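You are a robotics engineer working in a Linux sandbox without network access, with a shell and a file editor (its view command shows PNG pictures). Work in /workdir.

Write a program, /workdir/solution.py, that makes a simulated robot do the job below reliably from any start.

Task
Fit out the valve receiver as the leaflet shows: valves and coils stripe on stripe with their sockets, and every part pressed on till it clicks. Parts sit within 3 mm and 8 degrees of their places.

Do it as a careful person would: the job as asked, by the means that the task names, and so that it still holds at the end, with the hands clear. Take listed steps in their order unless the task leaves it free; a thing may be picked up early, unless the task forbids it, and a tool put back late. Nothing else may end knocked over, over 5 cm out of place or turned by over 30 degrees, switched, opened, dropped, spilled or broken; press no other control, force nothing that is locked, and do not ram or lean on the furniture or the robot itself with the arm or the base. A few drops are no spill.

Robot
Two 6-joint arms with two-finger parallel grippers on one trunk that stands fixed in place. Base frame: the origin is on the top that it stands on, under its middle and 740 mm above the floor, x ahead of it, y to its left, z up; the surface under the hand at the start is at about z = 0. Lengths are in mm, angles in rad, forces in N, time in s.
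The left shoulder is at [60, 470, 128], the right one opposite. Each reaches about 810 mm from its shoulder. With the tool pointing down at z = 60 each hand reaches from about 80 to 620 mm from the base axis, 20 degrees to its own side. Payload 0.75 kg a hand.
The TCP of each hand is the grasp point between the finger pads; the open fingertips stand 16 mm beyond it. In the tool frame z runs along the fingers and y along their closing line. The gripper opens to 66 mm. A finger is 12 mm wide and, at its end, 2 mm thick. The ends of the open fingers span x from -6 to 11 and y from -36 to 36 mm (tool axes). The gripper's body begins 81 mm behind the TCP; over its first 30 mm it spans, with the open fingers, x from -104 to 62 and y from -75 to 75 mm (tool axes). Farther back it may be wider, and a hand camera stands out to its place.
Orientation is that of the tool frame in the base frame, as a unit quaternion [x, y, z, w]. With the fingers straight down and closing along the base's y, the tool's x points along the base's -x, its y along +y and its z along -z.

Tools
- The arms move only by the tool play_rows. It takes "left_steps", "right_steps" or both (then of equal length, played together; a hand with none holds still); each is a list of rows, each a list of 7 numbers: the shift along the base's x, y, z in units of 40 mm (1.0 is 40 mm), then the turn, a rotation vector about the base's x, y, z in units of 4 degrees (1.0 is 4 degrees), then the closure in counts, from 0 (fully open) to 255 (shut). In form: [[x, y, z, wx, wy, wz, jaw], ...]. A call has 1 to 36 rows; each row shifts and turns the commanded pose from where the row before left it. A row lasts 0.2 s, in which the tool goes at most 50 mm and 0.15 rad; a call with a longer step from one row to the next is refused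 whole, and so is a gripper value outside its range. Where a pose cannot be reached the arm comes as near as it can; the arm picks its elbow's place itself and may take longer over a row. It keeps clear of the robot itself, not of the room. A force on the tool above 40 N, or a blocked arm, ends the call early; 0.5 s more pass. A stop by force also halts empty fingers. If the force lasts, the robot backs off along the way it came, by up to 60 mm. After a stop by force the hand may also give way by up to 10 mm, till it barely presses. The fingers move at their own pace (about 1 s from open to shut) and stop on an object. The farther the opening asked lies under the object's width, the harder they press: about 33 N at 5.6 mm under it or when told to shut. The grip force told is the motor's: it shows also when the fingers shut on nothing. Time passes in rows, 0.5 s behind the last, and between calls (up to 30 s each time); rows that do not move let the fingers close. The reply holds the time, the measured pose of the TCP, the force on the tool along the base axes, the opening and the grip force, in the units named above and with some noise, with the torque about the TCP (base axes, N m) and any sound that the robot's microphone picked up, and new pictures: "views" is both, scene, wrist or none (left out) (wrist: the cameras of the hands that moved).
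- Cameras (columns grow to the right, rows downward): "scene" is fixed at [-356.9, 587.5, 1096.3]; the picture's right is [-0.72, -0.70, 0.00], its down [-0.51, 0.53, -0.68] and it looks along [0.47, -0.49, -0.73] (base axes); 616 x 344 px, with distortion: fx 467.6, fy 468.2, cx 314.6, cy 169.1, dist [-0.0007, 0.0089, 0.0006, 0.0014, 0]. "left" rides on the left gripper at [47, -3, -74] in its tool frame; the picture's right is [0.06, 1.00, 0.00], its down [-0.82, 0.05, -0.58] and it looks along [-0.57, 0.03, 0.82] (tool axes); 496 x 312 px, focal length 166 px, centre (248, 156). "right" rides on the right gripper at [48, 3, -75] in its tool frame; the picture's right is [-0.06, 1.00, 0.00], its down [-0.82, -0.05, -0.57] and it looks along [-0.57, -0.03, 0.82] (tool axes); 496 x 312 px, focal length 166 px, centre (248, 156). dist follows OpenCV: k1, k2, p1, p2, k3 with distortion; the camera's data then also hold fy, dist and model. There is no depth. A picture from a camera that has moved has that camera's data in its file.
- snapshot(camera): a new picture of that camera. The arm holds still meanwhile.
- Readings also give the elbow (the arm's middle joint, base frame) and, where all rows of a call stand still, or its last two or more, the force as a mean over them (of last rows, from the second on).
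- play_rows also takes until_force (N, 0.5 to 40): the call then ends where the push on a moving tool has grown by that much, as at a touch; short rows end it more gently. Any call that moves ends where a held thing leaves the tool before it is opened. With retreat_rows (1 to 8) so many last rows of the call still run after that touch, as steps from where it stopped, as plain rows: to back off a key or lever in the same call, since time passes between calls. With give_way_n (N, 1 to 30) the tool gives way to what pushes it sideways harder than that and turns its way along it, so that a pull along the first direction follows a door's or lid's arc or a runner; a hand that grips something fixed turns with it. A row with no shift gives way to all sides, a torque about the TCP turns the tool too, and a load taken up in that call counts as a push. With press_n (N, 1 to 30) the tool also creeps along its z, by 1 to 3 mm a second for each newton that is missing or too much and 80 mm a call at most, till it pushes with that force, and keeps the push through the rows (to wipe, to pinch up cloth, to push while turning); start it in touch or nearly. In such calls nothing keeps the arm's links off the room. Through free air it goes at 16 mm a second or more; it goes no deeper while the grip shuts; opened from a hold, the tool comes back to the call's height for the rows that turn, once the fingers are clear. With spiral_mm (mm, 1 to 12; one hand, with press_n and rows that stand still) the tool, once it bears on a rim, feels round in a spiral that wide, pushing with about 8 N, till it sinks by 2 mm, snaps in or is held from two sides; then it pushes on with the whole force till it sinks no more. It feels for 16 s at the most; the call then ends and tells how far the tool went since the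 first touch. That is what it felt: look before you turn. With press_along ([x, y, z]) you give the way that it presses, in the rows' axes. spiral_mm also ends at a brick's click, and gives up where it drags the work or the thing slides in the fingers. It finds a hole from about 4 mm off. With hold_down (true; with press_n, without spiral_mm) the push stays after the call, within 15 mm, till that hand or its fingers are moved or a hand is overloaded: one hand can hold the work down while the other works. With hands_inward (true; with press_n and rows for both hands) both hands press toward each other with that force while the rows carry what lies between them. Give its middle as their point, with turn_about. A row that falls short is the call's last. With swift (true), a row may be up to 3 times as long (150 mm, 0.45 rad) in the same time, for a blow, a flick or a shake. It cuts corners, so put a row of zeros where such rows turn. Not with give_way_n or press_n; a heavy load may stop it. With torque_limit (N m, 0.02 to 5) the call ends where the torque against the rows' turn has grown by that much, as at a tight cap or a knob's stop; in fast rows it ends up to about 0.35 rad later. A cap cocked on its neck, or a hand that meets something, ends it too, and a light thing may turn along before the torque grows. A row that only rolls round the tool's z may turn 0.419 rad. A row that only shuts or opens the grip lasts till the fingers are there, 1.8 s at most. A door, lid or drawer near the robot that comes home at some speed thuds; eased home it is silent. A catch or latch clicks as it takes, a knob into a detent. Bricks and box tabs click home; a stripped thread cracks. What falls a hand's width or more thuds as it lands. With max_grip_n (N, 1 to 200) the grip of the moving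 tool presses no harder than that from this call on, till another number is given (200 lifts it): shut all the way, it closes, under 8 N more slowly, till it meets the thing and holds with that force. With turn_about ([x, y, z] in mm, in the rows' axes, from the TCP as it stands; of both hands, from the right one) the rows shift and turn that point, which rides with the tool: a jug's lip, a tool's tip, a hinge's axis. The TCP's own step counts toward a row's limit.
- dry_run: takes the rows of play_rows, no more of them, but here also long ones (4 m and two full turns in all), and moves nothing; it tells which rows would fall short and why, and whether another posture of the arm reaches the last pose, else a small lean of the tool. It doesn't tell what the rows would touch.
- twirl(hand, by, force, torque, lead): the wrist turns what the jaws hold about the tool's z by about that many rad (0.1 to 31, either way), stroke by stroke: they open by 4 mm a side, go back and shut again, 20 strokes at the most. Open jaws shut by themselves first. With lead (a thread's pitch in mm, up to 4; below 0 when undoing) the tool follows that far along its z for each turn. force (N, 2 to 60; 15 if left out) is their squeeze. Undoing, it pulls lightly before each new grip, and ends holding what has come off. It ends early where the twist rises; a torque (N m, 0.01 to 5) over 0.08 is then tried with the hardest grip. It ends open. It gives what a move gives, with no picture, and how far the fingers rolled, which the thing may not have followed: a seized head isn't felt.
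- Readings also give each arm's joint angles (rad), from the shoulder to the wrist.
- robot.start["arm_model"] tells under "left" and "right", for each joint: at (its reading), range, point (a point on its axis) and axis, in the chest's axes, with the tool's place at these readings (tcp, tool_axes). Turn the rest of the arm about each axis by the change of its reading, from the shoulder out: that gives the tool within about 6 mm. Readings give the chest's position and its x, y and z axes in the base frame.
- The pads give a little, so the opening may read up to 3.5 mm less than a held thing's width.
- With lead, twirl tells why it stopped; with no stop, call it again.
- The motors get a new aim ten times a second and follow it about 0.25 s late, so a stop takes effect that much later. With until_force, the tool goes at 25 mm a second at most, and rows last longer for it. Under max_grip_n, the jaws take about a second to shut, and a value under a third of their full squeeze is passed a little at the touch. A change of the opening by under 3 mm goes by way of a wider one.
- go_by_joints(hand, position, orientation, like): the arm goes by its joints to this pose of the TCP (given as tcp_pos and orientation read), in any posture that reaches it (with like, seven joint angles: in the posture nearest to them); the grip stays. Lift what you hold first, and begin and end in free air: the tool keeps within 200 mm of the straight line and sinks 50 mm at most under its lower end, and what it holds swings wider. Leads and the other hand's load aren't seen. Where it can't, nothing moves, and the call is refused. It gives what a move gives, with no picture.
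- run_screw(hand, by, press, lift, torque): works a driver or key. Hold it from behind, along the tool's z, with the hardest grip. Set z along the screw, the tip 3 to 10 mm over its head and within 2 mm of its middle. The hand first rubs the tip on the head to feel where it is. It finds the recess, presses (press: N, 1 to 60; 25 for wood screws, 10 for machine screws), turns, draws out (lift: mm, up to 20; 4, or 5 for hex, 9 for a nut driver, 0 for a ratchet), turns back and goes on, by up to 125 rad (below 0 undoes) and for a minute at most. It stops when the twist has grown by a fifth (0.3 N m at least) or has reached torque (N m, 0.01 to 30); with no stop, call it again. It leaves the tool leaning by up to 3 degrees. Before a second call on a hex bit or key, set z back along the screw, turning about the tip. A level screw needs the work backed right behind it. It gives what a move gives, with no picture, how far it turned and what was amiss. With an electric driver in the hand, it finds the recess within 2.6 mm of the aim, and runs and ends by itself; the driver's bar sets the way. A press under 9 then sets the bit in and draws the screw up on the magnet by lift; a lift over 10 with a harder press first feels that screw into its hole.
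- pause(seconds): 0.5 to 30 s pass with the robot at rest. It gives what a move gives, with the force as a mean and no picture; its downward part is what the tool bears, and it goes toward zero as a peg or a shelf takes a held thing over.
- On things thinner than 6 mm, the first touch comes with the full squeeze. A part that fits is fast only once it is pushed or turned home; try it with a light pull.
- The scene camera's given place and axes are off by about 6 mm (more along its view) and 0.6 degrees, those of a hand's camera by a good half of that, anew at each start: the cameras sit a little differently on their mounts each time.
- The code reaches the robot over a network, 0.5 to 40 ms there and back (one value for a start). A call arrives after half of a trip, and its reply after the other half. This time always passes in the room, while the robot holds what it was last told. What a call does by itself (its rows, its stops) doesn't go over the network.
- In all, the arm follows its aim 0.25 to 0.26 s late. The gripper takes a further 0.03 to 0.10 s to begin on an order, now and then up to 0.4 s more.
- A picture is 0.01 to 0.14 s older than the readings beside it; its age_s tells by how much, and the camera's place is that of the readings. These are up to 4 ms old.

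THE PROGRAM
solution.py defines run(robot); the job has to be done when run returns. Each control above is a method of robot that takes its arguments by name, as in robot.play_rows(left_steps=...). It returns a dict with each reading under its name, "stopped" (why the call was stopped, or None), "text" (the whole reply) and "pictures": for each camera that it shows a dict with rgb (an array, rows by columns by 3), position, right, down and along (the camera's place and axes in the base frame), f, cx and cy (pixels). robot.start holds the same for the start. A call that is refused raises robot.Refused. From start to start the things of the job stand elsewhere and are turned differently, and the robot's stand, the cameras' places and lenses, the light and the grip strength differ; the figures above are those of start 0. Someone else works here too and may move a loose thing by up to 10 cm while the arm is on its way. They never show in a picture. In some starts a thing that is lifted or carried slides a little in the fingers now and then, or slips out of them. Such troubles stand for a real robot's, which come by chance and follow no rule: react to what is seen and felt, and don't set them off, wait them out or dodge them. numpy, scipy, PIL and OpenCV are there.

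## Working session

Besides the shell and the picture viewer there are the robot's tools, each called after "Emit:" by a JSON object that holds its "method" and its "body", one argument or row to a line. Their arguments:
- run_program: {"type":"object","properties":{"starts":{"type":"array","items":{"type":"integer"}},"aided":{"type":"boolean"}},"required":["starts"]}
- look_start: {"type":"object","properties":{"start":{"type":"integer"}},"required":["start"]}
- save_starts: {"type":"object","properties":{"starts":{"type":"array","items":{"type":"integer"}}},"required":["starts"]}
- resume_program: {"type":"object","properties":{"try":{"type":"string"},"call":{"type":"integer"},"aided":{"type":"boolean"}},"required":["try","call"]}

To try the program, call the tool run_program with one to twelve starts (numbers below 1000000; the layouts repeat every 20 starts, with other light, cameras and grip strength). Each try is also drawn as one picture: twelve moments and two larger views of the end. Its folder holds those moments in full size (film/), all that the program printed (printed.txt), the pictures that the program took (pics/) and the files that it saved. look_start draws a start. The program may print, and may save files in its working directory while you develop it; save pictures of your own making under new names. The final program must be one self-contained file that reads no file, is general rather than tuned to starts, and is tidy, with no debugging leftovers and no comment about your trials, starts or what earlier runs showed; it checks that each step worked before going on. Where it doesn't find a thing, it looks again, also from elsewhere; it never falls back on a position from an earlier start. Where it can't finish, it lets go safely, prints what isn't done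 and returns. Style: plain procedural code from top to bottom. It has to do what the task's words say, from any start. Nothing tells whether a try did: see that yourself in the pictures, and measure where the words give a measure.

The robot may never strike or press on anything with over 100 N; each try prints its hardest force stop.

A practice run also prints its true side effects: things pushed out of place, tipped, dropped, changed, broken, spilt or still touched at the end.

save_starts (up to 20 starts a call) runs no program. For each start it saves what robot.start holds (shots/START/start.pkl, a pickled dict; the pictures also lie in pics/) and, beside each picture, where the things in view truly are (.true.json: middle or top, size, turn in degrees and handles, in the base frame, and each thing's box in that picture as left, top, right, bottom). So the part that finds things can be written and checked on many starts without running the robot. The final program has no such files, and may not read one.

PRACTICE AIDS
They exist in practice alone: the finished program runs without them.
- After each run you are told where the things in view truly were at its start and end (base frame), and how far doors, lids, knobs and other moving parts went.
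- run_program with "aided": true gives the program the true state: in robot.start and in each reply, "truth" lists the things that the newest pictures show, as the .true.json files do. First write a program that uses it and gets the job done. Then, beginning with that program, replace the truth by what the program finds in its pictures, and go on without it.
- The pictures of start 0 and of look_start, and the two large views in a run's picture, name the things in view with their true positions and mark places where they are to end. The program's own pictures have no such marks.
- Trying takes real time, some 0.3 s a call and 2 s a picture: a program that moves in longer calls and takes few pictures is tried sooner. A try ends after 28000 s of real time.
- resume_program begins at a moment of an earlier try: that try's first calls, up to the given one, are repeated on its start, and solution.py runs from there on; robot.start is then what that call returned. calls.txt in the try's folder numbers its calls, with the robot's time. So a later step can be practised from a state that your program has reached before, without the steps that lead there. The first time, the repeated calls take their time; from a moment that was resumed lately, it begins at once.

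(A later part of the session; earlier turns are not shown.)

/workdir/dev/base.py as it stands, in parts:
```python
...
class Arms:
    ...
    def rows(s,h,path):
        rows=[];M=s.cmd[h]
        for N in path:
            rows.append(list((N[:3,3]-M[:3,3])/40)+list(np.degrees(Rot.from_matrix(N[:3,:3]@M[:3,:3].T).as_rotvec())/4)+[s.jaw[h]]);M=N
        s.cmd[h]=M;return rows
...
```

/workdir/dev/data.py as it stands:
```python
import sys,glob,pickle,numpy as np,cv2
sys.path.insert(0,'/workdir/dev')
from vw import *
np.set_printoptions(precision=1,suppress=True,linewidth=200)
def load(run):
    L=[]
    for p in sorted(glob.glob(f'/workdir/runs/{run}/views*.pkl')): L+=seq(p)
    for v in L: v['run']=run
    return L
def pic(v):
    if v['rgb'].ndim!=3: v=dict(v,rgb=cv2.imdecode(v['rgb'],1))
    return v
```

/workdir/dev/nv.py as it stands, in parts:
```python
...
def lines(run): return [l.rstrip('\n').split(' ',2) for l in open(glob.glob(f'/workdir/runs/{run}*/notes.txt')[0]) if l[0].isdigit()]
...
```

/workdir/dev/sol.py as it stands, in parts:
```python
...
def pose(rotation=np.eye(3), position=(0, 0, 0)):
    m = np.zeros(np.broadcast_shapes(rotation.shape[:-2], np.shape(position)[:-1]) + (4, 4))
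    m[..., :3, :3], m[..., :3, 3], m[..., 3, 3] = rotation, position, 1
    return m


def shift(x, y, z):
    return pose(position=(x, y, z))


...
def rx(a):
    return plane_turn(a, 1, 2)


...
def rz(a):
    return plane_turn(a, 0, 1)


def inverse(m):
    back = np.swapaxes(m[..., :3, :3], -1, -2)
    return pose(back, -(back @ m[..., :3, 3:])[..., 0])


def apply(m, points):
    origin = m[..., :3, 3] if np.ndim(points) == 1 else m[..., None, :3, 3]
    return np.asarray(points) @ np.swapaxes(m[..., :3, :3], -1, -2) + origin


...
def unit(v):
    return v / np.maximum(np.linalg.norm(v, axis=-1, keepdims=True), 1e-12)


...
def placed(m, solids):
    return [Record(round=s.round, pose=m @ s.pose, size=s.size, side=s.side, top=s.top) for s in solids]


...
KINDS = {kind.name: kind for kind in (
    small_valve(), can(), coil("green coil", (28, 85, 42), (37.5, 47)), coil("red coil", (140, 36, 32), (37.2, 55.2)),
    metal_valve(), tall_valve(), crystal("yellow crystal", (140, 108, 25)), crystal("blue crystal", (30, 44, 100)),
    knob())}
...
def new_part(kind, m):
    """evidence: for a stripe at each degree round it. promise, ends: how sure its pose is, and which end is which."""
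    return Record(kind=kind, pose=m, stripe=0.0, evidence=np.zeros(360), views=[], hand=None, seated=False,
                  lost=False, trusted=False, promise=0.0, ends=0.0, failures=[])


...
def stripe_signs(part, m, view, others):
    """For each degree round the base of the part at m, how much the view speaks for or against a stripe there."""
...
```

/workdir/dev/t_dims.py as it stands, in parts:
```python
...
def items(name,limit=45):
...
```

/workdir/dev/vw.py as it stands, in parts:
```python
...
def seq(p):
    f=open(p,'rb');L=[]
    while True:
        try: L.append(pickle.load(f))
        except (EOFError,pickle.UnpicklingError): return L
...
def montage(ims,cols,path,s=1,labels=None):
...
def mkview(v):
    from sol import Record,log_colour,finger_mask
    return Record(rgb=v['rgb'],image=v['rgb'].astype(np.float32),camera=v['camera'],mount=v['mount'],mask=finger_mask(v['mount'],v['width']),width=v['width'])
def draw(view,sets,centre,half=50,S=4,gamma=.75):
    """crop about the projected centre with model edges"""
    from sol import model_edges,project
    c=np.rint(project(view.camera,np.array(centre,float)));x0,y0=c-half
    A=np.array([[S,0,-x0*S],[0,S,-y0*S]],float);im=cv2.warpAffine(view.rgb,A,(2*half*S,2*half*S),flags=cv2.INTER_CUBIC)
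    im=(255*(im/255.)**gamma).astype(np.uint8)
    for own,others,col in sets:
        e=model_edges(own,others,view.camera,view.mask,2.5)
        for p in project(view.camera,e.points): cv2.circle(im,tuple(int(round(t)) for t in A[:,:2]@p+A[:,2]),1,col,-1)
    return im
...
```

```bash
cd /workdir/dev; python3 nv.py 017_start42; python3 nv.py 017_start43 0 760|cut -c1-330;  python3 nv.py 017_start44 | cut -c1-300 | head -75
```

```text
 P49(0.96 0.92 0.90 0.89 0.87 0.84 0.77 0.76 0.89 0.87 0.75 0.71) P54(0.94) #early
54 tall va 35l: . . o44slll shut+2 g.33 |65 ring19 g sslllll down #0
77 small v 28l: . . o46sll shut-2 g |87 lay28 g sll down
94 small v 14r: . . o60ssll shut-2 g |106 ring15 g slllll down
117 small v 5r: .
120 small v 8r: . . o62ssll shut-1 g |131 ring15 g ssllll down
142 small v 5r: .
145 small v 3r: .
148 small v 3r: . . o62ssll shut-0 g |159 FIT7 g slllllrrrp!p . left[-2.5 -3.4 -0.1] #1
175 small v 26l: . . o62sll shut-1 g |186 lay26 g sll down
193 small v 12r: . . o46ssl shut-2 g |204 ring13 g sslllll down
216 small v 2r: . . o62sll shut-1 g |227 FIT3 g sslllll!p . left[0.8 0.3 -0.4] #2
240 screeni 2l: . . o66ssl shut-1 g |251 FIT2 g sslllllllllll!p . left[-0.9 1.3 0.4] #3
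270 screeni 4l: . . o54sl shut-2 g |279 FIT6 g  g |282 flat11 g slll down
290 screeni 1r: . . o66ssl shut-1 g |301 FIT2 g slllllllllll!p . left[-1.1 -1.2 0.4] #4
319 red coi 27r: . . o65sll shut-1 g |329 ring21 g.35 sssllllll down
342 red coi 10r: . . o65sll shut-2 g |353 FIT11 g ssllll!p !!None pop . left[-0.1 -0.4 0.6]
365 LOST red coil [435.6 -11.4 101.6] P378(0.69)
378 red coi 13r: .52 .50 o51ssl shut-1 !!None pop g |388 FIT9 g ssslll!p . left[1.6 -0.6 -0.8] #5
400 green c 11r: . . o48ssll shut-1 g |411 ring11 g sllllll down
422 green c 2r: .
425 green c 2r: . .50 o65ssll shut-1 g |436 FIT2 g.43 ssssll!ll . left[-0.3 -0.1 0.3] #6
449 tall va 7l: .49
452 tall va 11l: .52
454 tall va 8l: .43
457 tall va 8l: .
460 tall va 7l: .42
463 tall va 8l: .45
466 tall va 7l: .27
469 LOST tall valve [370.7 189.4 71.2] P480(0.23) P486(0.18) P491(0.25) P497(0.25) P531(0.58) P536(0.22) P541(0.22) P546(0.31) P580(0.21) P586(0.26) P592(0.65)
592 tall va 7l: .49
594 tall va 8l: .
596 tall va 7l: .48
599 tall va 7l: .44
602 tall va 7l: .45
605 tall va 7l: .54
608 tall va 7l: .46
611 tall va 7l: .43 #7
614 black m 1r: .
617 black m 2r: . . o65ssl shut-1 g |627 FIT1 g sslll!p . left[-0.3 0.3 0.8] #8
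638 yellow  4r: . . o52ssl shut-1 g |648 FIT3 g ssll!p . left[0.1 -0.1 0.1] #9
658 blue cr 5r: . . o52slll shut-1 g |670 FIT4 g slllrrr g ssllrrr g sslllrpppppppp PULL g sslllrp PULL g ssllpppppppp PULL g.42 sslllp PULL g.38 |776 FIT1005llllllllllllll
794 LOST blue crystal [170.4 -332.4 2.4] P806(0.88)
806 blue cr 12r: . . o58
812 blue cr 19r: . . o58sssssllllllllllllll
836 blue cr 16r: . . o58
842 blue cr 20r: . . o52ssl shut-1 g |853 lay16 g slll down
861 blue cr 2r: . . o52ssl shut-1 g |871 FIT2 g ssllpppppppp! !!stopped in row 1 (right hand): the held thing l PULL !!None pop
900 LOST blue crystal [315.5 -20.3 19.4] P913(0.90)
913 blue cr 2r: . . o38ssl! shut-0 !!None pop g |923 FIT1 g ssllr!r . left[0.4 -0.0 -0.6] #10
934 fluted  0l: . . o48ssl shut-2 g |945 FIT0 g sllllp!p . left[0.0 0.4 3.2] #11
957 fluted  6l: . -0.23
961 LOST fluted knob [196.9 222.5 14.4] P972(0.88)
972 fluted  2r: . . o62ssl shut-3 g |982 FIT4 g ssllll!p . left[0.3 0.1 1.6]
 P49(0.84 0.81 0.80 0.80 0.74 0.72 0.66 0.67 0.83 0.82 0.76 0.45) P60(0.38) P72(0.58) #0
72 small v 11l: . . o60sll shut-2 g |82 ring11 g sslllll down
93 small v 1l: . . o62sll shut-1 g |104 FIT1 g slll!p . left[0.6 -0.2 -0.5] #1
114 small v 16r: . . o60sssl shut-2 g |126 ring18 g slllll down
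136 small v 5r: . . o62slll shut-2 g |148 FIT4 g sslllll!p . left[-0.2 -0.0 0.8] #2
161 screeni 4l: . . o60ssll shut-2 g |173 FIT3 g ssslllllllllll!p . left[2.4 -0.9 0.7] #3
193 screeni 4r: . . o66ssll shut-4 g |205 FIT4 g sssllllllllll!p . left[-0.2 -0.3 -0.2] #4
224 red coi 12r: .
226 red coi 12r: .
229 red coi 10r: .
232 red coi 12r: .
235 red coi 9r: .
238 red coi 12r: .
241 red coi 10r: . . o65ssl shut-0 g.38 |251 ring18 !!stopped in row 22 (right hand): the held thing 
255 LOST red coil [481.8 -306.0 35.5] P266(0.71)
266 red coi 12r: . . o65ssl shut-0 g.44 |276 ring18 !!stopped in row 3 (right hand): the force on the g |278 ring18 g s !!stopped in row 5 (right hand): the force on the g |283 ring18 !!stopped in row 5 (right hand): the force on the g |285 FIT11 !!stopped in row 18 (right hand): the arm was blo g |287 ring19 !!stopped in row 4 
295 LOST red coil [186.3 -329.0 39.8] P307(0.85)
307 red coi 12r: .50
309 red coi 9r: . . o65ssl shut-2 g |319 FIT11 g.24 g.23 |322 ring18 g.13 ssllll down
332 red coi 12r: .13
335 LOST red coil [492.9 -314.0 49.3] P346(0.83)
346 red coi 25r: . . o62sl shut-1 g.17 |355 lay22 !!stopped in row 1 (right hand): the held thing l
359 LOST red coil [471.7 -321.0 0.7] P370(0.84) P375(0.84) P380(0.87)
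380 red coi 15r: . . o62ssll shut-1 g |391 FIT11 g.09 g.13 |394 ring21 g.11 slllll down
404 red coi 9r: -0.04
407 LOST red coil [388.8 -317.1 49.3] P418(0.21) P423(0.19) P428(0.18) P433(0.19) P467(0.31) P473(0.31) P479(0.26) P484(0.26) P518(0.22) P524(0.28) P529(0.28) P535(0.28) P569(0.21) P575(0.21) P581(0.26) P586(0.26) #5
586 green c 16r: -0.06
588 LOST green coil [346.2 -324.1 25.2] P599(0.27) P604(0.33) !!stopped in row 15 (right hand): the arm was blo P608(0.25) P613(0.25) P647(0.74) #make
647 black m 10r: . . o65sll shut-2 g |657 ring10 g ssllll down
667 green c 12r: .07
670 LOST green coil [504.6 -367.6 15.2] P682(0.75)
682 green c 14r: . . o62ssll shut-0 g |693 ring12 g ssllll down
704 green c 3r: -0.03
707 LOST green coil [492.9 -314.0 49.3] P719(0.78)
719 green c 16r: . . o62ssl shut-1 g |729 ring12 g slllll down
740 green c 3r: -0.02
743 LOST green coil [492.9 -314.0 49.3] P755(0.84)
755 green c 17r: . . o48s
 P49(0.92 0.88 0.81 0.80 0.75 0.85 0.71 0.68 0.78 0.69 0.57 0.52) P57(0.66 0.58) #early
57 black m 31r: . . o51ssl shut+0 g.39 |67 lay28 g sll down #0
74 small v 12l: . . o60ssl shut-3 g |85 ring13 g sslllll down
96 small v 3l: . . o62sll shut-0 g |107 FIT3 g slllll!p . left[-0.1 0.2 0.2] #1
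119 small v 26l: . . o40ssll shut+0 g |130 ring22 g slllllll down
142 small v 12r: .51 . o62sll shut-2 g |153 ring11 g slllll down
164 small v 1r: .
166 small v 2r: . . o48ssl shut-1 g |176 FIT3 g sslllp!p . left[1.3 -0.3 1.1] #2
188 screeni 1l: . . o66ssl shut-1 g |199 FIT2 g ssllllllllll!p . left[-0.7 0.7 0.0] #3
217 screeni 7l: . . o66ss shut-4 g |226 FIT3 g ssslllllllllll!p . left[-0.9 2.5 1.0] #4
246 red coi 10r: .
249 red coi 9r: . . o65ssl shut-1 g |260 FIT15 g  g |263 ring18 g sslllll down
274 red coi 9r: . . o65ssl shut-0 g |284 FIT10 g sllllppppppppp !!stopped in row 3 (right hand): the held thing l PULL
312 LOST red coil [467.0 -50.8 39.6] P325(0.73)
325 red coi 16l: . .50 o45sl shut-1 g |334 FIT9 g sslll!p . left[3.8 1.2 -1.2] #5
345 green c 21r: . . o37ss !!stopped in row 7 (right hand): the force on the
354 green c 21r: -0.25
356 LOST green coil [251.8 -311.4 24.9] P367(0.66)
367 green c 16r: . . o66sll shut+0 g.27 |377 FIT8 g.19 ssslllrppppppppp PULL !!stopped in row 4 (right hand): the held thing l
413 LOST green coil [411.8 -24.6 39.4] P426(0.63)
426 green c 40l: . . o62
432 green c 41l: .53 .50 o40ssl shut+2 !!stopped in row 4 (left hand): the held thing le
444 LOST green coil [438.5 -47.1 -9.6] P457(0.59) P463(0.59)
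463 LOST green coil [434.8 -59.2 76.2] P475(0.63)
475 green c 59r: . . o49 !!None popsl shut+4 g.10 |484 lay26 g.08 sll down
491 green c 11l: .17
494 LOST green coil [186.7 6.5 16.5] P507(0.87)
507 green c 11l: . . o48sll shut-1 g |517 ring12 g ssslllllll down
531 green c 1l: .44
534 green c 1l: .
537 green c 1l: .53
540 green c 1l: . .45 o65sll shut-1 g |550 FIT1 g slll!p . left[-0.5 0.1 0.4] #6
560 tall va 18r: . .45 o61ssl shut+3 g.38 |571 ring15 g.42 slllll down
582 tall va 5r: .39
585 tall va 3r: .47 .46 o66sll shut-0 g.37 |595 FIT4 g ssllll!p !!None pop . left[-1.3 -1.4 2.3]
607 LOST tall valve [404.7 -91.1 119.3] P621(0.27) P627(0.27) P632(0.25) P637(0.25) P671(0.31) P676(0.35) P681(0.35) P687(0.34) P721(0.30) P727(0.30) P733(0.35) P738(0.35) P772(0.37) P783(0.33) P788(0.33) P794(0.33) #7
794 black m 11r: .03
796 LOST black metal valve [187.9 -243.1 16.5] P807(0.76)
807 black m 11r: . . o58ssl shut-2 g |817 ring12 g sslllll down
828 black m 2r: .
831 black m 2r: .
834 black m 2r: .
837 black m 2r: .
839 black m 2r: .
841 black m 2r: .
843 black m 2r: .
846 black m 4r: .
848 black m 2r: .
850 black m 5r: .
852 black m 4r: .
854 black m 4r: .54
857 black m 4r: .
859 black m 4r: . #8
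861 yellow  25r: . . o34ssl shut-0 g |871 lay17 g sll down
878 yellow  2r: . . o52slll shut-1 g |889 FIT2 g ssllppppppp! !!stopped in row 3 (right hand): the held thing l PULL
917 LOST yellow crystal [341.1 -117.1 19.4] P930(0.66)
930 yellow  2r: .50 . o52ssl shut-0 !!None pop g |940 FIT2 g slllpppppp !!stopped in row 4 (right hand): the held thing l PULL
965 LOST yellow crystal [348.4 -113.5 19.4] P978(0.62)
978 yellow  2r: .54 . o52ssl shut-1 !!None pop g |988 FIT2 g ssllppppppp !!stopped in row 4 (right hand): the held thing l PULL
1014 LOST yellow crystal [341.5 -114.0 19.4] P1027(0.76)
1027 yellow  2r: .54 . o52ssl shut-0 !!None pop g |1037 FIT2 g sslllppppppp! !!stopped in row 3 (right hand): the held thing l PULL
1066 LOST yellow crystal [336.8 -110.8 19.2] P1079(0.62)
1079 yellow  2r: .49 . o52sll shut-0 !!None pop g |1089 FIT2 g sssllrrpppppppp !!stopped in row 4 (right hand): the held thing l PULL
1119 LOST yellow crystal [348.1 -115.1 19.4] P1132(0.66)
1132 yellow  2r: . . o52ssl shut-1 g |1142 FIT1 g sslllpppppp! !!None pop !!stopped in row 3 (right hand): the held thing l PULL
1169 LOST yellow crystal [347.8 -119.3 19.4] P1183(0.69)
1183 yellow  2r: . . o52ssl shut-0 g |1193 FIT1 g ssllppppppp !!stopped in row 2 (right hand): the held thing l PULL
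1222 LOST yellow crystal [337.4 -108.3 19.1] P1235(0.73)
1235 yellow  2r: .54 . o52ssll! shut-0 !!None pop g |1246 FIT2 g sslllpppppp! !!stopped in row 3 (right hand): the held thing l PULL
1274 LOST yellow crystal [338.1 -112.8 19.3] P1287(0.59) P1293(0.80)
1293 yellow  2r: .52 . o52ssl shut-1 !!None pop g |1303 FIT1 g sslllppppppp! !!stopped in row 3 (right hand): the held thing l PULL
1333 LOST yellow crystal [349.3 -115.8 19.4] P1346(0.65)
1346 yellow  2r: .52 . o52ssl shut-0 !!None pop g |1356 FIT2 g ssllppppppp !!stopped in row 4 (right hand): the held thing l PULL !!None pop
1382 LOST yellow crystal [350.7 -116.0 19.4] P1395(0.64)
1395 yellow  2r: .52 . o52ss
```

```bash
cd /workdir/dev; cat > nd.py <<'E'
# detailed notes merged with replies. usage: nd.py run from to [r]
import sys,glob,numpy as np
from nv import lines
from vw import seq
run=sys.argv[1];a,b=map(int,sys.argv[2:4]);R={r[0]:r for r in seq(glob.glob(f'/workdir/runs/{run}*/replies.pkl')[0])} if len(sys.argv)>4 else {}
L=lines(run)
for n in range(a,b+1):
    if n in R and R[n][1]=='play_rows':
        _,_,by,k,r=R[n];h='left' if 'left_steps' in k else 'right';rows=k[h+'_steps']
        print(' ',n,by,len(rows),np.round(rows[:,:3].sum(0)*40,1),'->',np.array(r[h+'_tcp_pos']),'F',np.array(r[h+'_ft_force']),'w',r[h+'_gripper_width'],'g',r[h+'_grasp_force'])
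    for m,t,s in L:
        if int(m)==n and not(R and s[:5] in('lower','promi')): print(n,s[:170])
E
python3 nd.py 017_start41 388 401 r; python3 nd.py 017_start42 355 365 r;  python3 nd.py 017_start44 597 607 r
```

```text
388    true held [-1.4 2.8 1.5] -132.00 1
388 share 0.63 0.63
388 grip 0.00 28.10 [25.7 0.3 59.2] [-0.39 -0.01 -0.92] stripe 2.17 -101.47
388 target 13.60 True [436.6 -13.4 61.0] [0.00 0.00 1.00]
  389 travel 12 [-45.3 305.1 -17. ] -> [431.6  -6.1 163.6] F [0.6 2.  2. ] w 28.1 g 26.8
390    true held [0.7 1.8 0.2] -90.00 0
390 share 0.71 0.71
390 grip 0.48 28.10 [26.1 0.3 59.1] [-0.40 -0.00 -0.92] stripe 2.05 -101.43
390 line up (435,-14,125 h-3 l23 r0) True
  391 swoop 7 [  1.2  -3.1 -12.2] -> [433.6  -7.5 132.1] F [ 9.7 14.7  2.5] w 28.1 g 27.0
391 swoop [-1.0 -0.5 -11.5] [-1.4 1.3 -0.5] 2.50
  392 swoop 7 [-0.4 -1.1 15.5] -> [432.8  -8.1 146.7] F [ 9.  14.6  2.8] w 28.1 g 26.8
392 swoop [-0.6 0.3 3.1] [-0.3 0.3 0.2] 2.80
  393 lower 3 [ 0.  0. -6.] -> [432.6  -7.9 142.1] F [ 7.1 14.   1.5] w 28.1 g 27.2
  394 lower 3 [ 0.  0. -6.] -> [433.   -8.5 135.7] F [ 8.  14.   1.3] w 28.1 g 27.6
  395 lower 3 [ 0.   0.  -5.6] -> [432.6  -8.7 131.5] F [ 9.1 14.7  0.4] w 28.1 g 27.0
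  396 rock 7 [-0.9 -1.1 -4. ] -> [431.6  -9.2 132. ] F [ 7.2 11.4  1.5] w 28.1 g 27.2
396 push [-1.1 -0.4 3.3] [0.5 -0.6 -0.3] -1.30 []
  397 rock 7 [-0.9 -1.1 -4. ] -> [430.6  -9.8 130.2] F [ 8.8 14.2  3.2] w 28.1 g 26.9
397 push [-1.5 -0.6 1.5] [1.0 -1.0 -0.4] 0.40 []
  398 rock 7 [-0.9 -1.1 -4. ] -> [430.7  -9.9 130. ] F [ 4.   4.2 -3.5] w 28.1 g 26.8
398 !! play_rows None snap
398 push [-1.1 -0.3 1.3] [1.4 -1.4 -0.6] -6.30 [snap]
  399 set_opening 2 [0. 0. 0.] -> [429.8 -12.5 125.4] F [ 3.2  6.7 -0.2] w 37.9 g 0.2
399 !! play_rows None pop
  400 rise 4 [-4.2 -4.7 99.7] -> [427.6 -16.1 215.5] F [-0.8 -1.  -4.4] w 37.9 g 0.1
400 !! play_rows None pop
401 left [0.0 0.0 0.0] [0.0 0.0 0.0]
401 LOST red coil [436.7 -13.4 101.0]
355    true held [1.1 1.8 0.6] -90.00 2
355 share 0.62 0.62
355 grip 0.38 27.80 [24.2 0.1 58.6] [-0.39 0.00 -0.92] stripe 1.65 0.69
355 line up (434,-12,124 h0 l22 r0) True
  356 swoop 7 [-1.2 -3.7 -0.7] -> [431.  -15.8 145.6] F [ 8.6 11.6  2.3] w 27.8 g 33.0
356 swoop [-0.7 1.4 9.6] [0.3 -0.1 0.5] 2.30
  357 swoop 7 [ 0.8 -1.  -5.6] -> [431.4 -16.8 141.6] F [ 7.9 12.1  1.6] w 27.8 g 33.3
357 swoop [-0.3 0.1 5.6] [0.1 -0.1 0.1] 1.60
  358 lower 3 [ 0.  0. -6.] -> [431.4 -17.5 135.2] F [ 7.9 12.8  1.5] w 27.8 g 32.9
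  359 lower 3 [ 0.  0. -6.] -> [431.2 -17.4 131.2] F [ 6.6 10.3  1.9] w 27.8 g 32.5
  360 lower 3 [ 0.  0. -6.] -> [430.9 -16.8 126.7] F [ 4.8 10.2  1.4] w 27.8 g 33.1
  361 lower 3 [ 0.   0.  -4.5] -> [431.1 -17.1 122.9] F [6.2 9.5 1.4] w 27.8 g 32.4
  362 rock 7 [-0.9 -1.1 -4. ] -> [430.7 -18.2 121.3] F [ 8.3 12.7  3.1] w 27.8 g 33.0
362 !! play_rows None snap
362 push [-0.4 0.4 0.4] [1.3 -1.0 -0.5] 1.50 [snap]
  363 set_opening 2 [0. 0. 0.] -> [430.5 -19.2 121.8] F [4.3 7.3 1.3] w 42.8 g 0.1
363 !! play_rows None pop
  364 rise 4 [-2.6  5.  81.4] -> [430.4 -14.4 208.1] F [-3.3 -5.7 -3.2] w 42.8 g 0.1
365 left [-0.1 -0.4 0.6] [0.2 -0.8 -0.0]
365 LOST red coil [435.6 -11.4 101.6]
597    true held [2.1 1.7 -1.9] -88.00 6
597 share 0.66 0.66
597 grip 0.33 31.80 [15.0 -0.4 29.2] [-0.55 0.02 -0.84] stripe 1.36 -93.32
597 line up (402,-92,94 h34 l33 r1) True
  598 swoop 7 [ 0.3 -2.4 -0.8] -> [367.7 -54.7 114.6] F [1.  1.9 1.4] w 31.8 g 32.8
598 swoop [-1.4 -0.6 6.0] [-0.1 0.2 0.2] 1.40
  599 swoop 7 [ 1.2  0.6 -2. ] -> [369.  -54.6 115.1] F [-0.2  1.6  2. ] w 31.8 g 32.7
599 swoop [0.2 -0.5 6.5] [-0.0 -0.2 -0.0] 2.00
  600 lower 3 [ 0.  0. -6.] -> [369.1 -54.2 109.3] F [0.3 0.3 2.3] w 31.8 g 33.1
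  601 lower 3 [ 0.  0. -6.] -> [369.9 -54.  104.1] F [0.1 0.2 2.9] w 31.8 g 33.7
  602 lower 3 [ 0.  0. -6.] -> [369.7 -54.4  97.8] F [0.9 0.3 2.8] w 31.8 g 33.1
  603 lower 3 [ 0.   0.  -3.3] -> [369.5 -54.5  95.2] F [-1.4 -1.4  4.8] w 31.8 g 32.8
  604 rock 7 [-1.  -1.1 -4. ] -> [369.8 -54.9  94.1] F [-5.  -3.4 11.1] w 32.0 g 33.6
604 !! play_rows None snap
604 push [0.6 -0.3 0.5] [0.9 -0.4 -0.6] 9.10 [snap]
  605 set_opening 2 [0. 0. 0.] -> [369.7 -55.1  94.1] F [-1.3 -1.1  0. ] w 66.1 g 0.0
605 !! play_rows None pop
  606 rise 6 [-1.000e-01  5.000e-01  1.522e+02] -> [369.1 -54.2 225.4] F [ 1.2  0.9 -3.3] w 66.1 g 0.1
607 left [-1.3 -1.4 2.3] [-0.2 0.1 0.0]
607 LOST tall valve [404.7 -91.1 119.3]
```

```bash
cd /workdir/dev; python3 - <<'E'
import glob,collections
from vw import seq
C=collections.Counter()
for p in sorted(glob.glob('/workdir/runs/017*/replies.pkl')):
    for n,name,by,k,r in seq(p):
        if r.get('heard'): C[(name,by,str(r['heard']))]+=1
        if r.get('stopped'): C[(name,by,r['stopped'].split('):')[-1][:150])]+=1
for k,v in sorted(C.items()): print(v,k)
print([k for k in r])
E
ls /workdir/runs/017_start41 | head -20; sed -n '396,400p' /workdir/runs/017_start41/calls.txt | cut -c1-200
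```

```text
17 ('play_rows', 'holds_fast', ' the held thing left the tool; the commanded pose is now the measured one')
1 ('play_rows', 'holds_fast', 'pop')
13 ('play_rows', 'holds_fast', 'snap')
5 ('play_rows', 'lower', 'snap')
1 ('play_rows', 'push_home', 'snap')
1 ('play_rows', 'rise', ' the held thing left the tool; the commanded pose is now the measured one')
14 ('play_rows', 'rise', 'pop')
52 ('play_rows', 'rock', 'snap')
3 ('play_rows', 'set_opening', 'pop')
3 ('play_rows', 'set_opening', 'snap')
1 ('play_rows', 'slide', ' the held thing left the tool; the commanded pose is now the measured one')
3 ('play_rows', 'slide', 'pop')
1 ('play_rows', 'swoop', ' the force on the tool passed its limit at 40 N (the readings are from after the stop); the commanded pose is now the measured one')
1 ('play_rows', 'swoop', ' the force on the tool passed its limit at 48 N (the readings are from after the stop); the commanded pose is now the measured one')
1 ('play_rows', 'swoop', 'pop')
1 ('play_rows', 'travel', ' the arm was blocked (upper arm on something outside); the commanded pose is now the measured one')
1 ('play_rows', 'travel', ' the arm was blocked; the commanded pose is now the measured one')
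3 ('play_rows', 'travel', ' the force on the tool passed its limit at 40 N (the readings are from after the stop); the commanded pose is now the measured one')
4 ('play_rows', 'travel', ' the held thing left the tool; the commanded pose is now the measured one')
1 ('play_rows', 'travel', 'pop')
1 ('play_rows', 'travel', 'thud')
['stopped', 'time', 'left_tcp_pos', 'left_orientation', 'left_ft_force', 'left_ft_torque', 'left_gripper_width', 'left_grasp_force', 'left_joint angles', 'left_elbow', 'right_tcp_pos', 'right_orientation', 'right_ft_force', 'right_ft_torque', 'right_gripper_width', 'right_grasp_force', 'right_joint angles', 'right_elbow', "left joints allow a turn about the tool's z of", 'chest position', 'chest axes']
calls.txt
film
film.png
notes.txt
pics
printed.txt
replies.pkl
solution.py
views0.pkl
views1.pkl
views2.pkl
396 711.9 s play_rows
397 713.8 s play_rows
398 715.7 s play_rows
399 717.3 s play_rows
400 718.8 s play_rows
```

```bash
cd /workdir/dev; cat > tr.py <<'E'
# truth track of a thing: tr.py run name from to
import sys
from data import *
run=glob.glob(f'/workdir/runs/{sys.argv[1]}*')[0].split('/')[-1];a,b=map(int,sys.argv[3:5]);last=None
for v in load(run):
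    if a<=v['n']<=b:
        T=[(t['centre'],t.get('yaw'),t.get('tilt')) for t in v['truth'] if t['name'].startswith(sys.argv[2])]
        if T and T!=last: print(v['n'],v['by'],T);last=T
E
python3 tr.py 017_start42 red 355 400 | head; echo; python3 tr.py 017_start44 tall 595 900 | head -5; echo;  python3 tr.py 017_start41 yellow 595 915 | head -30; python3 nd.py 017_start41 634 661 r
```

```text
355 check_grip/press_home [([433.0, -8.0, 125.0], -90.0, 2)]
365 leave_seated/press_home [([432.0, -12.0, 101.0], -91.0, 0)]
388 check_grip/pick_up [([432.0, -8.0, 190.0], -91.0, 1)]
390 check_grip/press_home [([432.0, -12.0, 137.0], -90.0, 1)]
400 leave_seated/press_home [([432.0, -12.0, 101.0], -90.0, 0)]

595 check_grip/pick_up [([371.0, -318.0, 115.0], -31.0, 2)]
597 check_grip/press_home [([373.0, -46.0, 140.0], -88.0, 6)]
607 leave_seated/press_home [([372.0, -51.0, 117.0], -89.0, 0)]

600 check_grip/pick_up [([183.0, -313.0, 49.0], -13.0, 89)]
602 check_grip/press_home [([309.0, -80.0, 104.0], -91.0, 2)]
611 check_grip/press_home [([310.0, -80.0, 103.0], -90.0, 5)]
621 check_grip/press_home [([310.0, -80.0, 105.0], -90.0, 7)]
631 check_grip/press_home [([312.0, -80.0, 102.0], -91.0, 6)]
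656 holds_fast/press_home [([312.0, -80.0, 82.0], -88.0, 0)]
659 check_grip/press_home [([312.0, -80.0, 82.0], -89.0, 0)]
684 check_grip/pick_up [([312.0, -79.0, 129.0], -88.0, 0)]
686 check_grip/press_home [([308.0, -81.0, 112.0], -90.0, 8)]
705 holds_fast/press_home [([312.0, -80.0, 81.0], -88.0, 0)]
734 check_grip/pick_up [([313.0, -78.0, 129.0], -88.0, 0)]
736 check_grip/press_home [([308.0, -80.0, 113.0], -89.0, 7)]
756 holds_fast/press_home [([312.0, -80.0, 81.0], -88.0, 0)]
786 check_grip/pick_up [([312.0, -79.0, 125.0], -89.0, 0)]
788 check_grip/press_home [([309.0, -81.0, 113.0], -89.0, 7)]
810 holds_fast/press_home [([312.0, -80.0, 81.0], -89.0, 0)]
839 check_grip/pick_up [([312.0, -79.0, 125.0], -89.0, 1)]
841 check_grip/press_home [([308.0, -81.0, 113.0], -90.0, 8)]
862 holds_fast/press_home [([312.0, -81.0, 81.0], -90.0, 0)]
891 check_grip/pick_up [([312.0, -79.0, 127.0], -91.0, 0)]
893 check_grip/press_home [([309.0, -81.0, 113.0], -89.0, 7)]
911 leave_seated/press_home [([312.0, -81.0, 81.0], -89.0, 0)]
  634 lower 3 [ 0.  0. -6.] -> [294.4 -66.  114.6] F [-0.4  1.2  2.8] w 19.7 g 27.4
  635 lower 3 [ 0.  0. -6.] -> [294.6 -64.4 114.1] F [-2.6 -2.   8.7] w 19.7 g 27.4
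  636 rock 7 [-0.4 -0.  -0.8] -> [295.2 -63.1 113.9] F [-2.5  1.6 10.9] w 19.7 g 26.9
636 rub [1.7 0.8 9.1] [-0.4 -1.3 0.0] 8.40
  637 rock 7 [-1.2 -0.6  1.4] -> [293.9 -64.4 113.9] F [-0.8  2.2  9.6] w 19.7 g 27.1
637 rub [0.3 -0.3 9.0] [0.1 -1.2 -0.5] 7.10
  638 rock 7 [-0.2  0.2  0.1] -> [293.8 -64.5 106.2] F [1.9 6.  1.7] w 19.8 g 27.1
638 rub [-0.1 -0.9 1.3] [-0.6 -0.8 -0.2] -0.80
  639 rock 7 [-0.8 -1.3 -4. ] -> [293.8 -64.6 105.3] F [1.3 7.1 4.5] w 19.8 g 26.5
639 push [0.0 -0.9 0.5] [-0.2 -0.9 -0.2] 2.00 []
  640 rock 7 [-0.8 -1.3 -4. ] -> [293.5 -64.8 104.8] F [2.  8.4 5.6] w 19.8 g 26.6
640 push [0.0 -1.0 0.2] [0.2 -1.3 -0.2] 3.10 []
  641 rock 7 [-0.8 -1.3 -4. ] -> [292.9 -64.8 104.7] F [1.2 6.1 9.7] w 19.6 g 27.4
641 push [-0.3 -0.7 0.1] [0.7 -1.5 0.1] 7.20 []
  642 rock 7 [-0.8 -1.3 -4. ] -> [292.6 -64.8 104.5] F [ 2.6  8.8 11.3] w 19.6 g 27.2
642 push [-0.2 -0.7 0.1] [0.9 -2.1 0.0] 8.80 []
  643 rock 7 [-0.8 -1.3 -4. ] -> [292.3 -65.  104.4] F [ 4.5  9.7 13.6] w 19.6 g 27.0
643 push [-0.2 -0.5 0.1] [1.5 -2.3 0.5] 11.10 []
  644 rock 7 [-0.8 -1.3 -4. ] -> [291.8 -64.9 104.2] F [ 4.   9.1 17.4] w 19.6 g 27.4
644 push [-0.2 -0.5 0.0] [1.6 -3.0 0.7] 14.90 []
  645 rock 7 [-0.8 -1.3 -4. ] -> [291.6 -64.7 103.7] F [ 4.3  9.6 21.3] w 19.6 g 26.8
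645 push [-0.1 -0.3 -0.3] [1.8 -3.3 0.7] 18.80 []
  646 rock 7 [-0.8 -1.3 -4. ] -> [291.3 -64.8 103.5] F [ 3.9 10.4 24. ] w 19.6 g 26.9
646 push [-0.1 -0.2 -0.4] [2.3 -3.7 0.7] 21.50 []
  647 rock 7 [-0.8 -1.3 -4. ] -> [291.2 -64.9 103.3] F [ 4.   9.2 28.4] w 19.6 g 26.4
647 push [0.2 -0.3 -0.4] [2.4 -4.2 0.8] 25.90 []
  648 push_home 2 [0.8 1.3 4. ] -> [291.5 -64.8 103.3] F [ 4.3  8.3 23.2] w 19.6 g 27.4
  649 push_home 2 [0.8 1.3 4. ] -> [291.7 -65.  103.4] F [ 5.3  7.9 19. ] w 19.6 g 26.6
  650 push_home 2 [0.8 1.3 4. ] -> [291.8 -65.1 103.4] F [ 5.1  5.5 16.8] w 19.6 g 26.5
  651 push_home 2 [0.8 1.3 4. ] -> [292.1 -65.  103.5] F [ 5.4  5.4 13. ] w 19.6 g 27.0
  652 holds_fast 4 [0. 0. 0.] -> [286.  -70.4  88. ] F [ 0.3 -2.3  1.5] w 12.3 g 0.1
652 !! play_rows stopped in row 3 (right hand): the held thing left the tool; the commanded pose is now the measured one None
  653 holds_fast 3 [0. 0. 6.] -> [286.2 -71.2  88.3] F [-0.4  1.2 -3.2] w 0.1 g 21.0
  654 holds_fast 3 [0. 0. 6.] -> [285.9 -71.4  91.3] F [ 0.9  0.1 -5.2] w 0.1 g 21.1
  655 holds_fast 3 [0. 0. 6.] -> [286.2 -71.   97. ] F [ 0.  -0.1 -4.1] w 0.1 g 21.1
656    true held [10.4 8.0 7.6] -88.00 0
656 pulled 8.81 [[-5.5 -5.5 -7.1] [-6.8 -6.4 -19.3]] [0.29 0.35] []
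  657 set_opening 2 [0. 0. 0.] -> [286.2 -70.8  97.5] F [-0.6  0.8 -4.9] w 0.1 g 21.2
  658 slide 5 [10.7  7.6 51.3] -> [295.9 -61.5 147.5] F [ 1.1  1.3 -4. ] w 0.1 g 21.2
659    true held [-2.1 -5.1 -30.2] -89.00 0
  660 set_opening 2 [0. 0. 0.] -> [296.4 -61.8 149.9] F [ 0.2  2.2 -2.3] w 66.0 g 0.1
  661 rise 2 [ 0.4 -4.5 45.5] -> [297.4 -64.6 193.2] F [ 0.4 -0.3 -4.3] w 66.0 g 0.1
661 LOST yellow crystal [318.1 -76.9 19.4]
```

```bash
cd /workdir/dev; cat > see.py <<'E'
# crops with model edges: see.py run name n1,n2,.. [half] [plain]
import sys
from data import *
import sol as S
def true_pose(v,t):
    k=S.KINDS[t['name']];a=S.rz(np.radians(t['yaw']))@S.rx(np.radians(t['tilt']));return v['board']@S.shift(-374,64,0)@S.pose(a,np.array(t['centre'])-a[:,2]*k.length/2)
def runname(r): return glob.glob(f'/workdir/runs/{r}*')[0].split('/')[-1]
if __name__=='__main__':
  name=sys.argv[2];ims=[];lab=[];half=int(sys.argv[4]) if len(sys.argv)>4 else 50
  V={v['n']:v for v in load(runname(sys.argv[1]))}
  for n in map(int,sys.argv[3].split(',')):
    v=pic(V[n]);w=mkview(v)
    if v['held'] and v['held'][0].startswith(name): k=S.KINDS[v['held'][0]];m=v['camera']@S.inverse(v['mount'])@v['held'][1]
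    else: nm,m=min([(p[0],p[1]) for p in v['parts'] if p[0].startswith(name)],key=lambda p:np.linalg.norm(p[1][:3,3]-v['tool'][:3,3]));k=S.KINDS[nm]
    ims.append(draw(w,[] if len(sys.argv)>5 else [(S.placed(m,k.solids),[],(0,255,0))],S.apply(m,S.UP*k.length*.42),half,150/half));lab.append(f"{n} {v['by'][:18]} q{v['q']:.2f}")
  montage(ims,min(len(ims),5),'/workdir/v/a.png',1,lab)
E
sed -i 's/(2\*half\*S,2\*half\*S)/(int(2*half*S),int(2*half*S))/' vw.py
python3 nd.py 017_start44 828 861 | grep -e choice -e seen | cut -c1-130 | head -20; python3 see.py 017_start44 black 831,834,837,839,841,846,848,850,852,854 45 p
```

```text
828 choice black metal valve 1.50 right (405,-359,44 h165 l22 r0) 19.22
831 seen [0.1 1.6 0.6] [-1.1 -2.9 0.0] stripe 0.00 74.00 0.73
831 choice black metal valve 2.13 right (402,-357,45 h-120 l11 r3) 19.07
834 seen [-0.3 -0.9 -1.2] [3.1 2.1 0.1] stripe 0.00 278.00 0.73
834 choice black metal valve 1.61 right (403,-360,44 h75 l24 r0) 19.22
837 seen [2.3 4.4 -0.2] [-0.4 -1.0 -0.0] stripe 0.21 86.00 0.73
837 choice black metal valve 2.04 right (405,-356,44 h-104 l9 r1) 19.07
839 seen [-0.1 -1.7 -0.2] [3.4 -0.7 0.1] stripe 0.00 263.00 0.73
839 choice black metal valve 2.01 right (405,-357,43 h60 l17 r0) 19.07
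841 seen [-0.4 0.5 0.6] [-4.6 1.8 -0.0] stripe 0.05 71.00 0.73
841 choice black metal valve 2.05 right (405,-356,44 h-119 l11 r0) 19.07
843 seen [-1.9 -3.2 0.2] [1.1 -0.1 0.0] stripe 0.00 248.00 0.73
843 choice black metal valve 1.81 right (404,-358,44 h45 l13 r0) 19.07
846 seen [1.1 1.5 0.0] [-3.6 3.0 0.0] stripe 0.01 57.00 0.73
846 choice black metal valve 4.34 right (406,-356,44 h-134 l14 r0) 19.07
848 seen [-1.3 -1.3 -0.3] [4.0 -4.0 -0.0] stripe 0.00 234.00 0.73
848 choice black metal valve 1.69 right (404,-358,44 h30 l14 r0) 19.07
850 seen [1.3 0.6 -0.0] [-3.7 4.8 0.0] stripe 0.00 41.00 0.73
850 choice black metal valve 5.10 right (408,-356,44 h-179 l24 r1) 19.22
852 seen [-6.8 0.4 -4.3] [1.8 -2.1 -0.0] stripe 0.00 194.00 0.73
```

View /workdir/v/a.png

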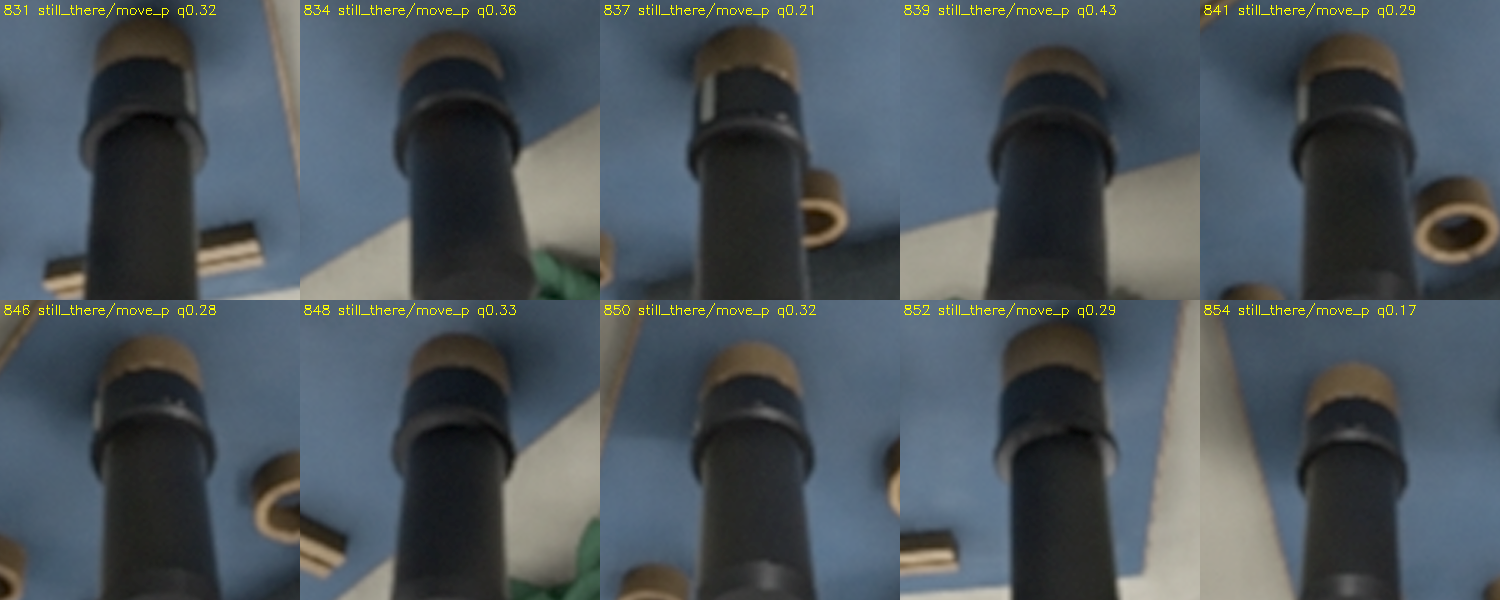

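```bash
cd /workdir/dev; python3 see.py 017_start42 tall 452,454,457,460,463,466,469,594,596,599 90; cp ../v/a.png ../v/b.png; python3 see.py 017_start40 green 365,368,371,374,377,425,427,429 110; python3 tr.py 017_start42 tall 60 620 | head -4;  python3 tr.py 017_start40 green 345 430 | head -12
```

```text
65 check_grip/pick_up [([508.0, -61.0, 98.0], 85.0, 86)]
68 check_grip/put_down [([365.0, 193.0, 101.0], -119.0, 6)]
79 still_there/move_part [([370.0, 191.0, 67.0], -118.0, 0)]
347 leave_seated/press_home [([514.0, -135.0, 24.0], 57.0, 91)]
365 check_grip/pick_up [([518.0, -134.0, 179.0], 55.0, 91)]
367 check_grip/put_down [([364.0, -317.0, 90.0], -133.0, 13), ([329.0, -518.0, 42.0], None, None)]
368 check_grip/carry_on [([364.0, -317.0, 90.0], -134.0, 13), ([329.0, -518.0, 42.0], None, None)]
370 check_grip/put_down [([472.0, -317.0, 80.0], -135.0, 15), ([329.0, -518.0, 42.0], None, None)]
371 check_grip/carry_on [([472.0, -317.0, 78.0], -135.0, 14), ([329.0, -518.0, 42.0], None, None)]
373 check_grip/put_down [([471.0, -247.0, 83.0], -180.0, 15)]
376 check_grip/put_down [([365.0, -249.0, 86.0], 150.0, 16), ([329.0, -518.0, 42.0], None, None)]
377 check_grip/carry_on [([365.0, -249.0, 86.0], 150.0, 15), ([329.0, -518.0, 42.0], None, None)]
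380 check_grip/put_down [([155.0, 7.0, 36.0], 59.0, 98)]
389 still_there/move_part [([148.0, 18.0, 16.0], 54.0, 89), ([329.0, -518.0, 42.0], None, None)]
400 look_over/survey [([148.0, 18.0, 16.0], 54.0, 89)]
```

View /workdir/v/b.png

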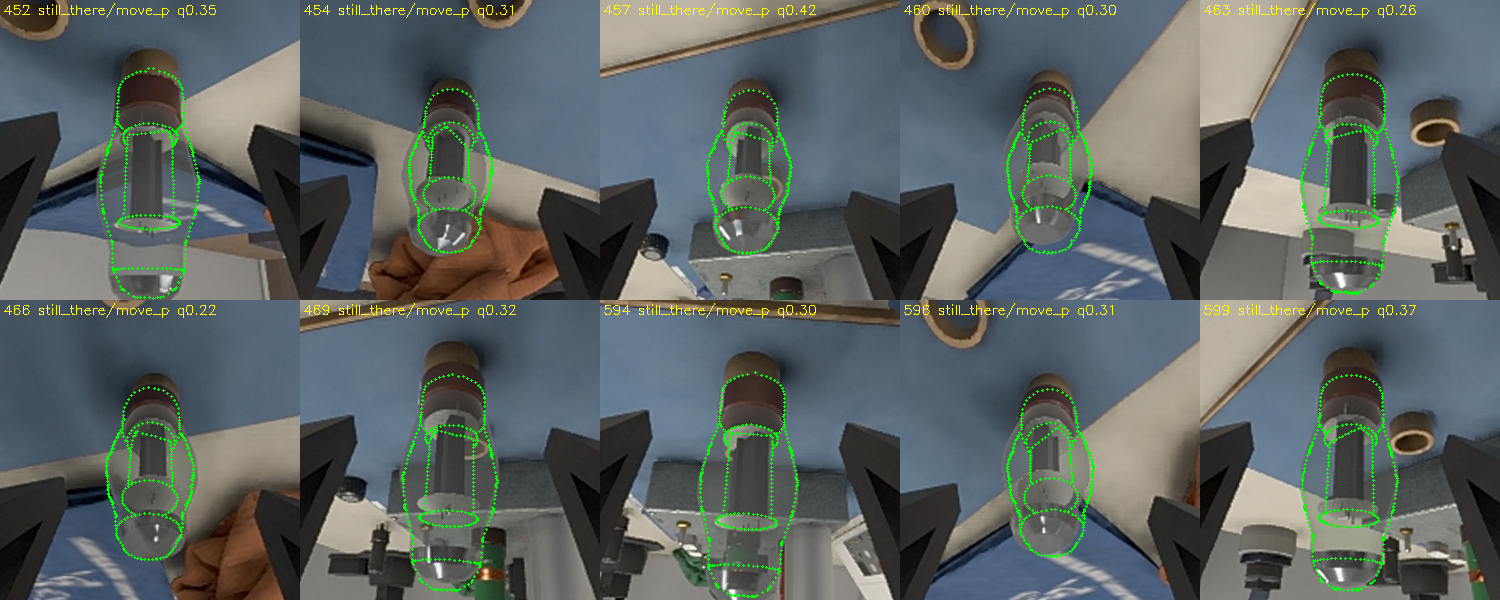

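```bash
cd /workdir/dev; python3 nd.py 017_start42 449 469 | grep -e choice -e seen | cut -c1-130 | head -20; python3 - <<'E'
from see import *
V=load('017_start42')
for v in V:
    if 449<v['n']<470:
        p=[p for p in v['parts'] if p[0]=='tall valve'][0];m=p[1];c=v['camera'][:3,3]-m[:3,3]
        s=m[:3,:3]@S.rz(p[2])@[0,-1,0]
        w=mkview(pic(v));part=S.new_part(S.KINDS['tall valve'],m);e=S.stripe_signs(part,m,w,[])
        az=lambda d:int(np.degrees(np.arctan2(d[1],d[0])))
        base=az(m[:3,:3]@[0,-1,0])
        print(v['n'],'hyp',az(s),'camera at',az(c),'elev %d'%np.degrees(np.arcsin(S.unit(c-[0,0,22])[2])),'true',-118-90+360, 'seen',[(int(k+base)%360) for k in np.nonzero(np.diff((e!=0)*1))[0]],'min %.2f max %.2f'%(e.min(),e.max()))
E
```

```text
449 choice tall valve 6.82 left (368,192,44 h44 l32 r0) 19.03
452 seen [0.7 -1.7 2.7] [1.0 -1.4 0.0] stripe 0.01 96.00 0.43
452 choice tall valve 10.58 left (369,189,89 h104 l22 r-1) 61.22
454 seen [0.5 0.7 -0.6] [-0.7 1.7 0.0] stripe 0.01 242.00 0.43
454 choice tall valve 8.29 left (372,193,88 h-104 l21 r0) 61.22
457 seen [0.4 2.2 3.7] [-1.7 0.2 0.0] stripe 0.00 16.00 0.43
457 choice tall valve 8.27 left (371,196,92 h30 l20 r0) 61.22
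460 seen [-1.3 -2.9 -2.7] [1.2 -0.8 0.0] stripe 0.05 154.00 0.43
460 choice tall valve 6.70 left (372,193,47 h-149 l31 r0) 19.03
463 seen [1.7 1.6 -1.6] [-0.4 1.1 -0.0] stripe 0.05 59.00 0.43
463 choice tall valve 8.19 left (373,193,88 h75 l21 r0) 61.22
466 seen [-1.4 -3.1 4.3] [1.8 -1.1 -0.0] stripe 0.00 198.00 0.43
466 choice tall valve 6.74 left (371,192,49 h-104 l30 r0) 19.03
469 seen [0.0 0.0 0.0] [0.0 0.0 0.0] stripe 0.00 198.00 0.43
452 hyp -133 camera at -132 elev 36 true 152 seen [295, 158] min -0.60 max 0.01
454 hyp -24 camera at -73 elev 55 true 152 seen [354, 225] min -0.60 max 0.00
457 hyp 122 camera at 76 elev 57 true 152 seen [14, 141] min -0.60 max 0.00
460 hyp -103 camera at -148 elev 58 true 152 seen [277, 150] min -0.60 max 0.09
463 hyp 34 camera at 33 elev 39 true 152 seen [325, 102] min -0.60 max 0.00
466 hyp -60 camera at -102 elev 56 true 152 seen [320, 193] min -0.60 max 0.00
469 hyp 78 camera at 77 elev 39 true 152 seen [8, 146] min -0.60 max 0.00
```

```bash
cd /workdir/dev; python3 nd.py 017_start40 347 380 | cut -c1-150 | grep -v lower | head -32; python3 see.py 017_start40 green 350,352,358,360,365,367,370,373,376,380 110
```

```text
347 promise 0.70
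347 left [-0.1 -0.1 0.7] [0.1 -0.5 0.0]
347 STEP 5 green coil
347 choice green coil 33.98 right (532,-148,33 h133 l31 r-29) 48.40
349 promise 0.50
349 seen [1.5 1.3 -4.1] [-1.1 -1.6 -3.0] stripe 0.00 18.00 0.57
351 promise 0.68
351 seen [-1.7 -1.0 -0.5] [-0.2 -0.4 0.2] stripe 0.00 20.00 0.57
351 pick open 65.02 pose [490.1 -117.4 23.3] [0.83 -0.55 -0.01]
352 swoop [0.2 0.6 13.2] [0.4 -0.1 -0.6] 8.50
355 choice green coil 32.71 right (510,-134,32 h132 l45 r-14) 18.76
357 promise 0.38
357 seen [-0.0 0.4 0.3] [0.6 0.9 0.1] stripe 0.00 20.00 0.57
359 promise 0.59
359 seen [-0.2 -0.8 0.3] [-0.0 -0.1 0.4] stripe 0.00 22.00 0.57
359 pick open 65.02 pose [489.9 -117.8 23.9] [0.84 -0.54 -0.03]
360 swoop [1.9 -1.9 7.9] [-0.1 0.0 -0.0] 3.10
361 swoop [1.1 -1.5 5.1] [-0.0 -0.0 -0.2] 1.90
363 shut 32.20 expected 30
365    true held [2.2 4.4 0.9] 55.00 91
365 share 0.31 0.31
365 grip 0.29 32.30 [-7.1 -2.7 28.5] [0.65 0.01 -0.76] stripe 0.00 22.00
365 target 13.72 False [378.6 -321.1 9.3] [0.00 0.00 1.00]
367    true held [-0.7 1.7 -5.3] -133.00 13
367 share 0.18 0.18
367 grip 0.31 32.30 [-7.1 -2.7 28.5] [0.65 0.01 -0.76] stripe 0.00 22.00
367 line up (390,-324,35 h-30 l-40 r0) False
368    true held [-0.8 1.7 -5.3] -134.00 13
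368 share 0.27 0.18
368 grip 0.29 32.30 [-7.1 -2.7 28.5] [0.65 0.01 -0.76] stripe 0.00 22.00
368 target 13.97 False [482.7 -318.9 9.3] [0.00 0.00 1.00]
370    true held [-0.4 1.1 -3.9] -135.00 15Traceback (most recent call last):
  File "/workdir/dev/see.py", line 12, in <module>
    v=pic(V[n]);w=mkview(v)
          ~^^^
KeyError: 350
```

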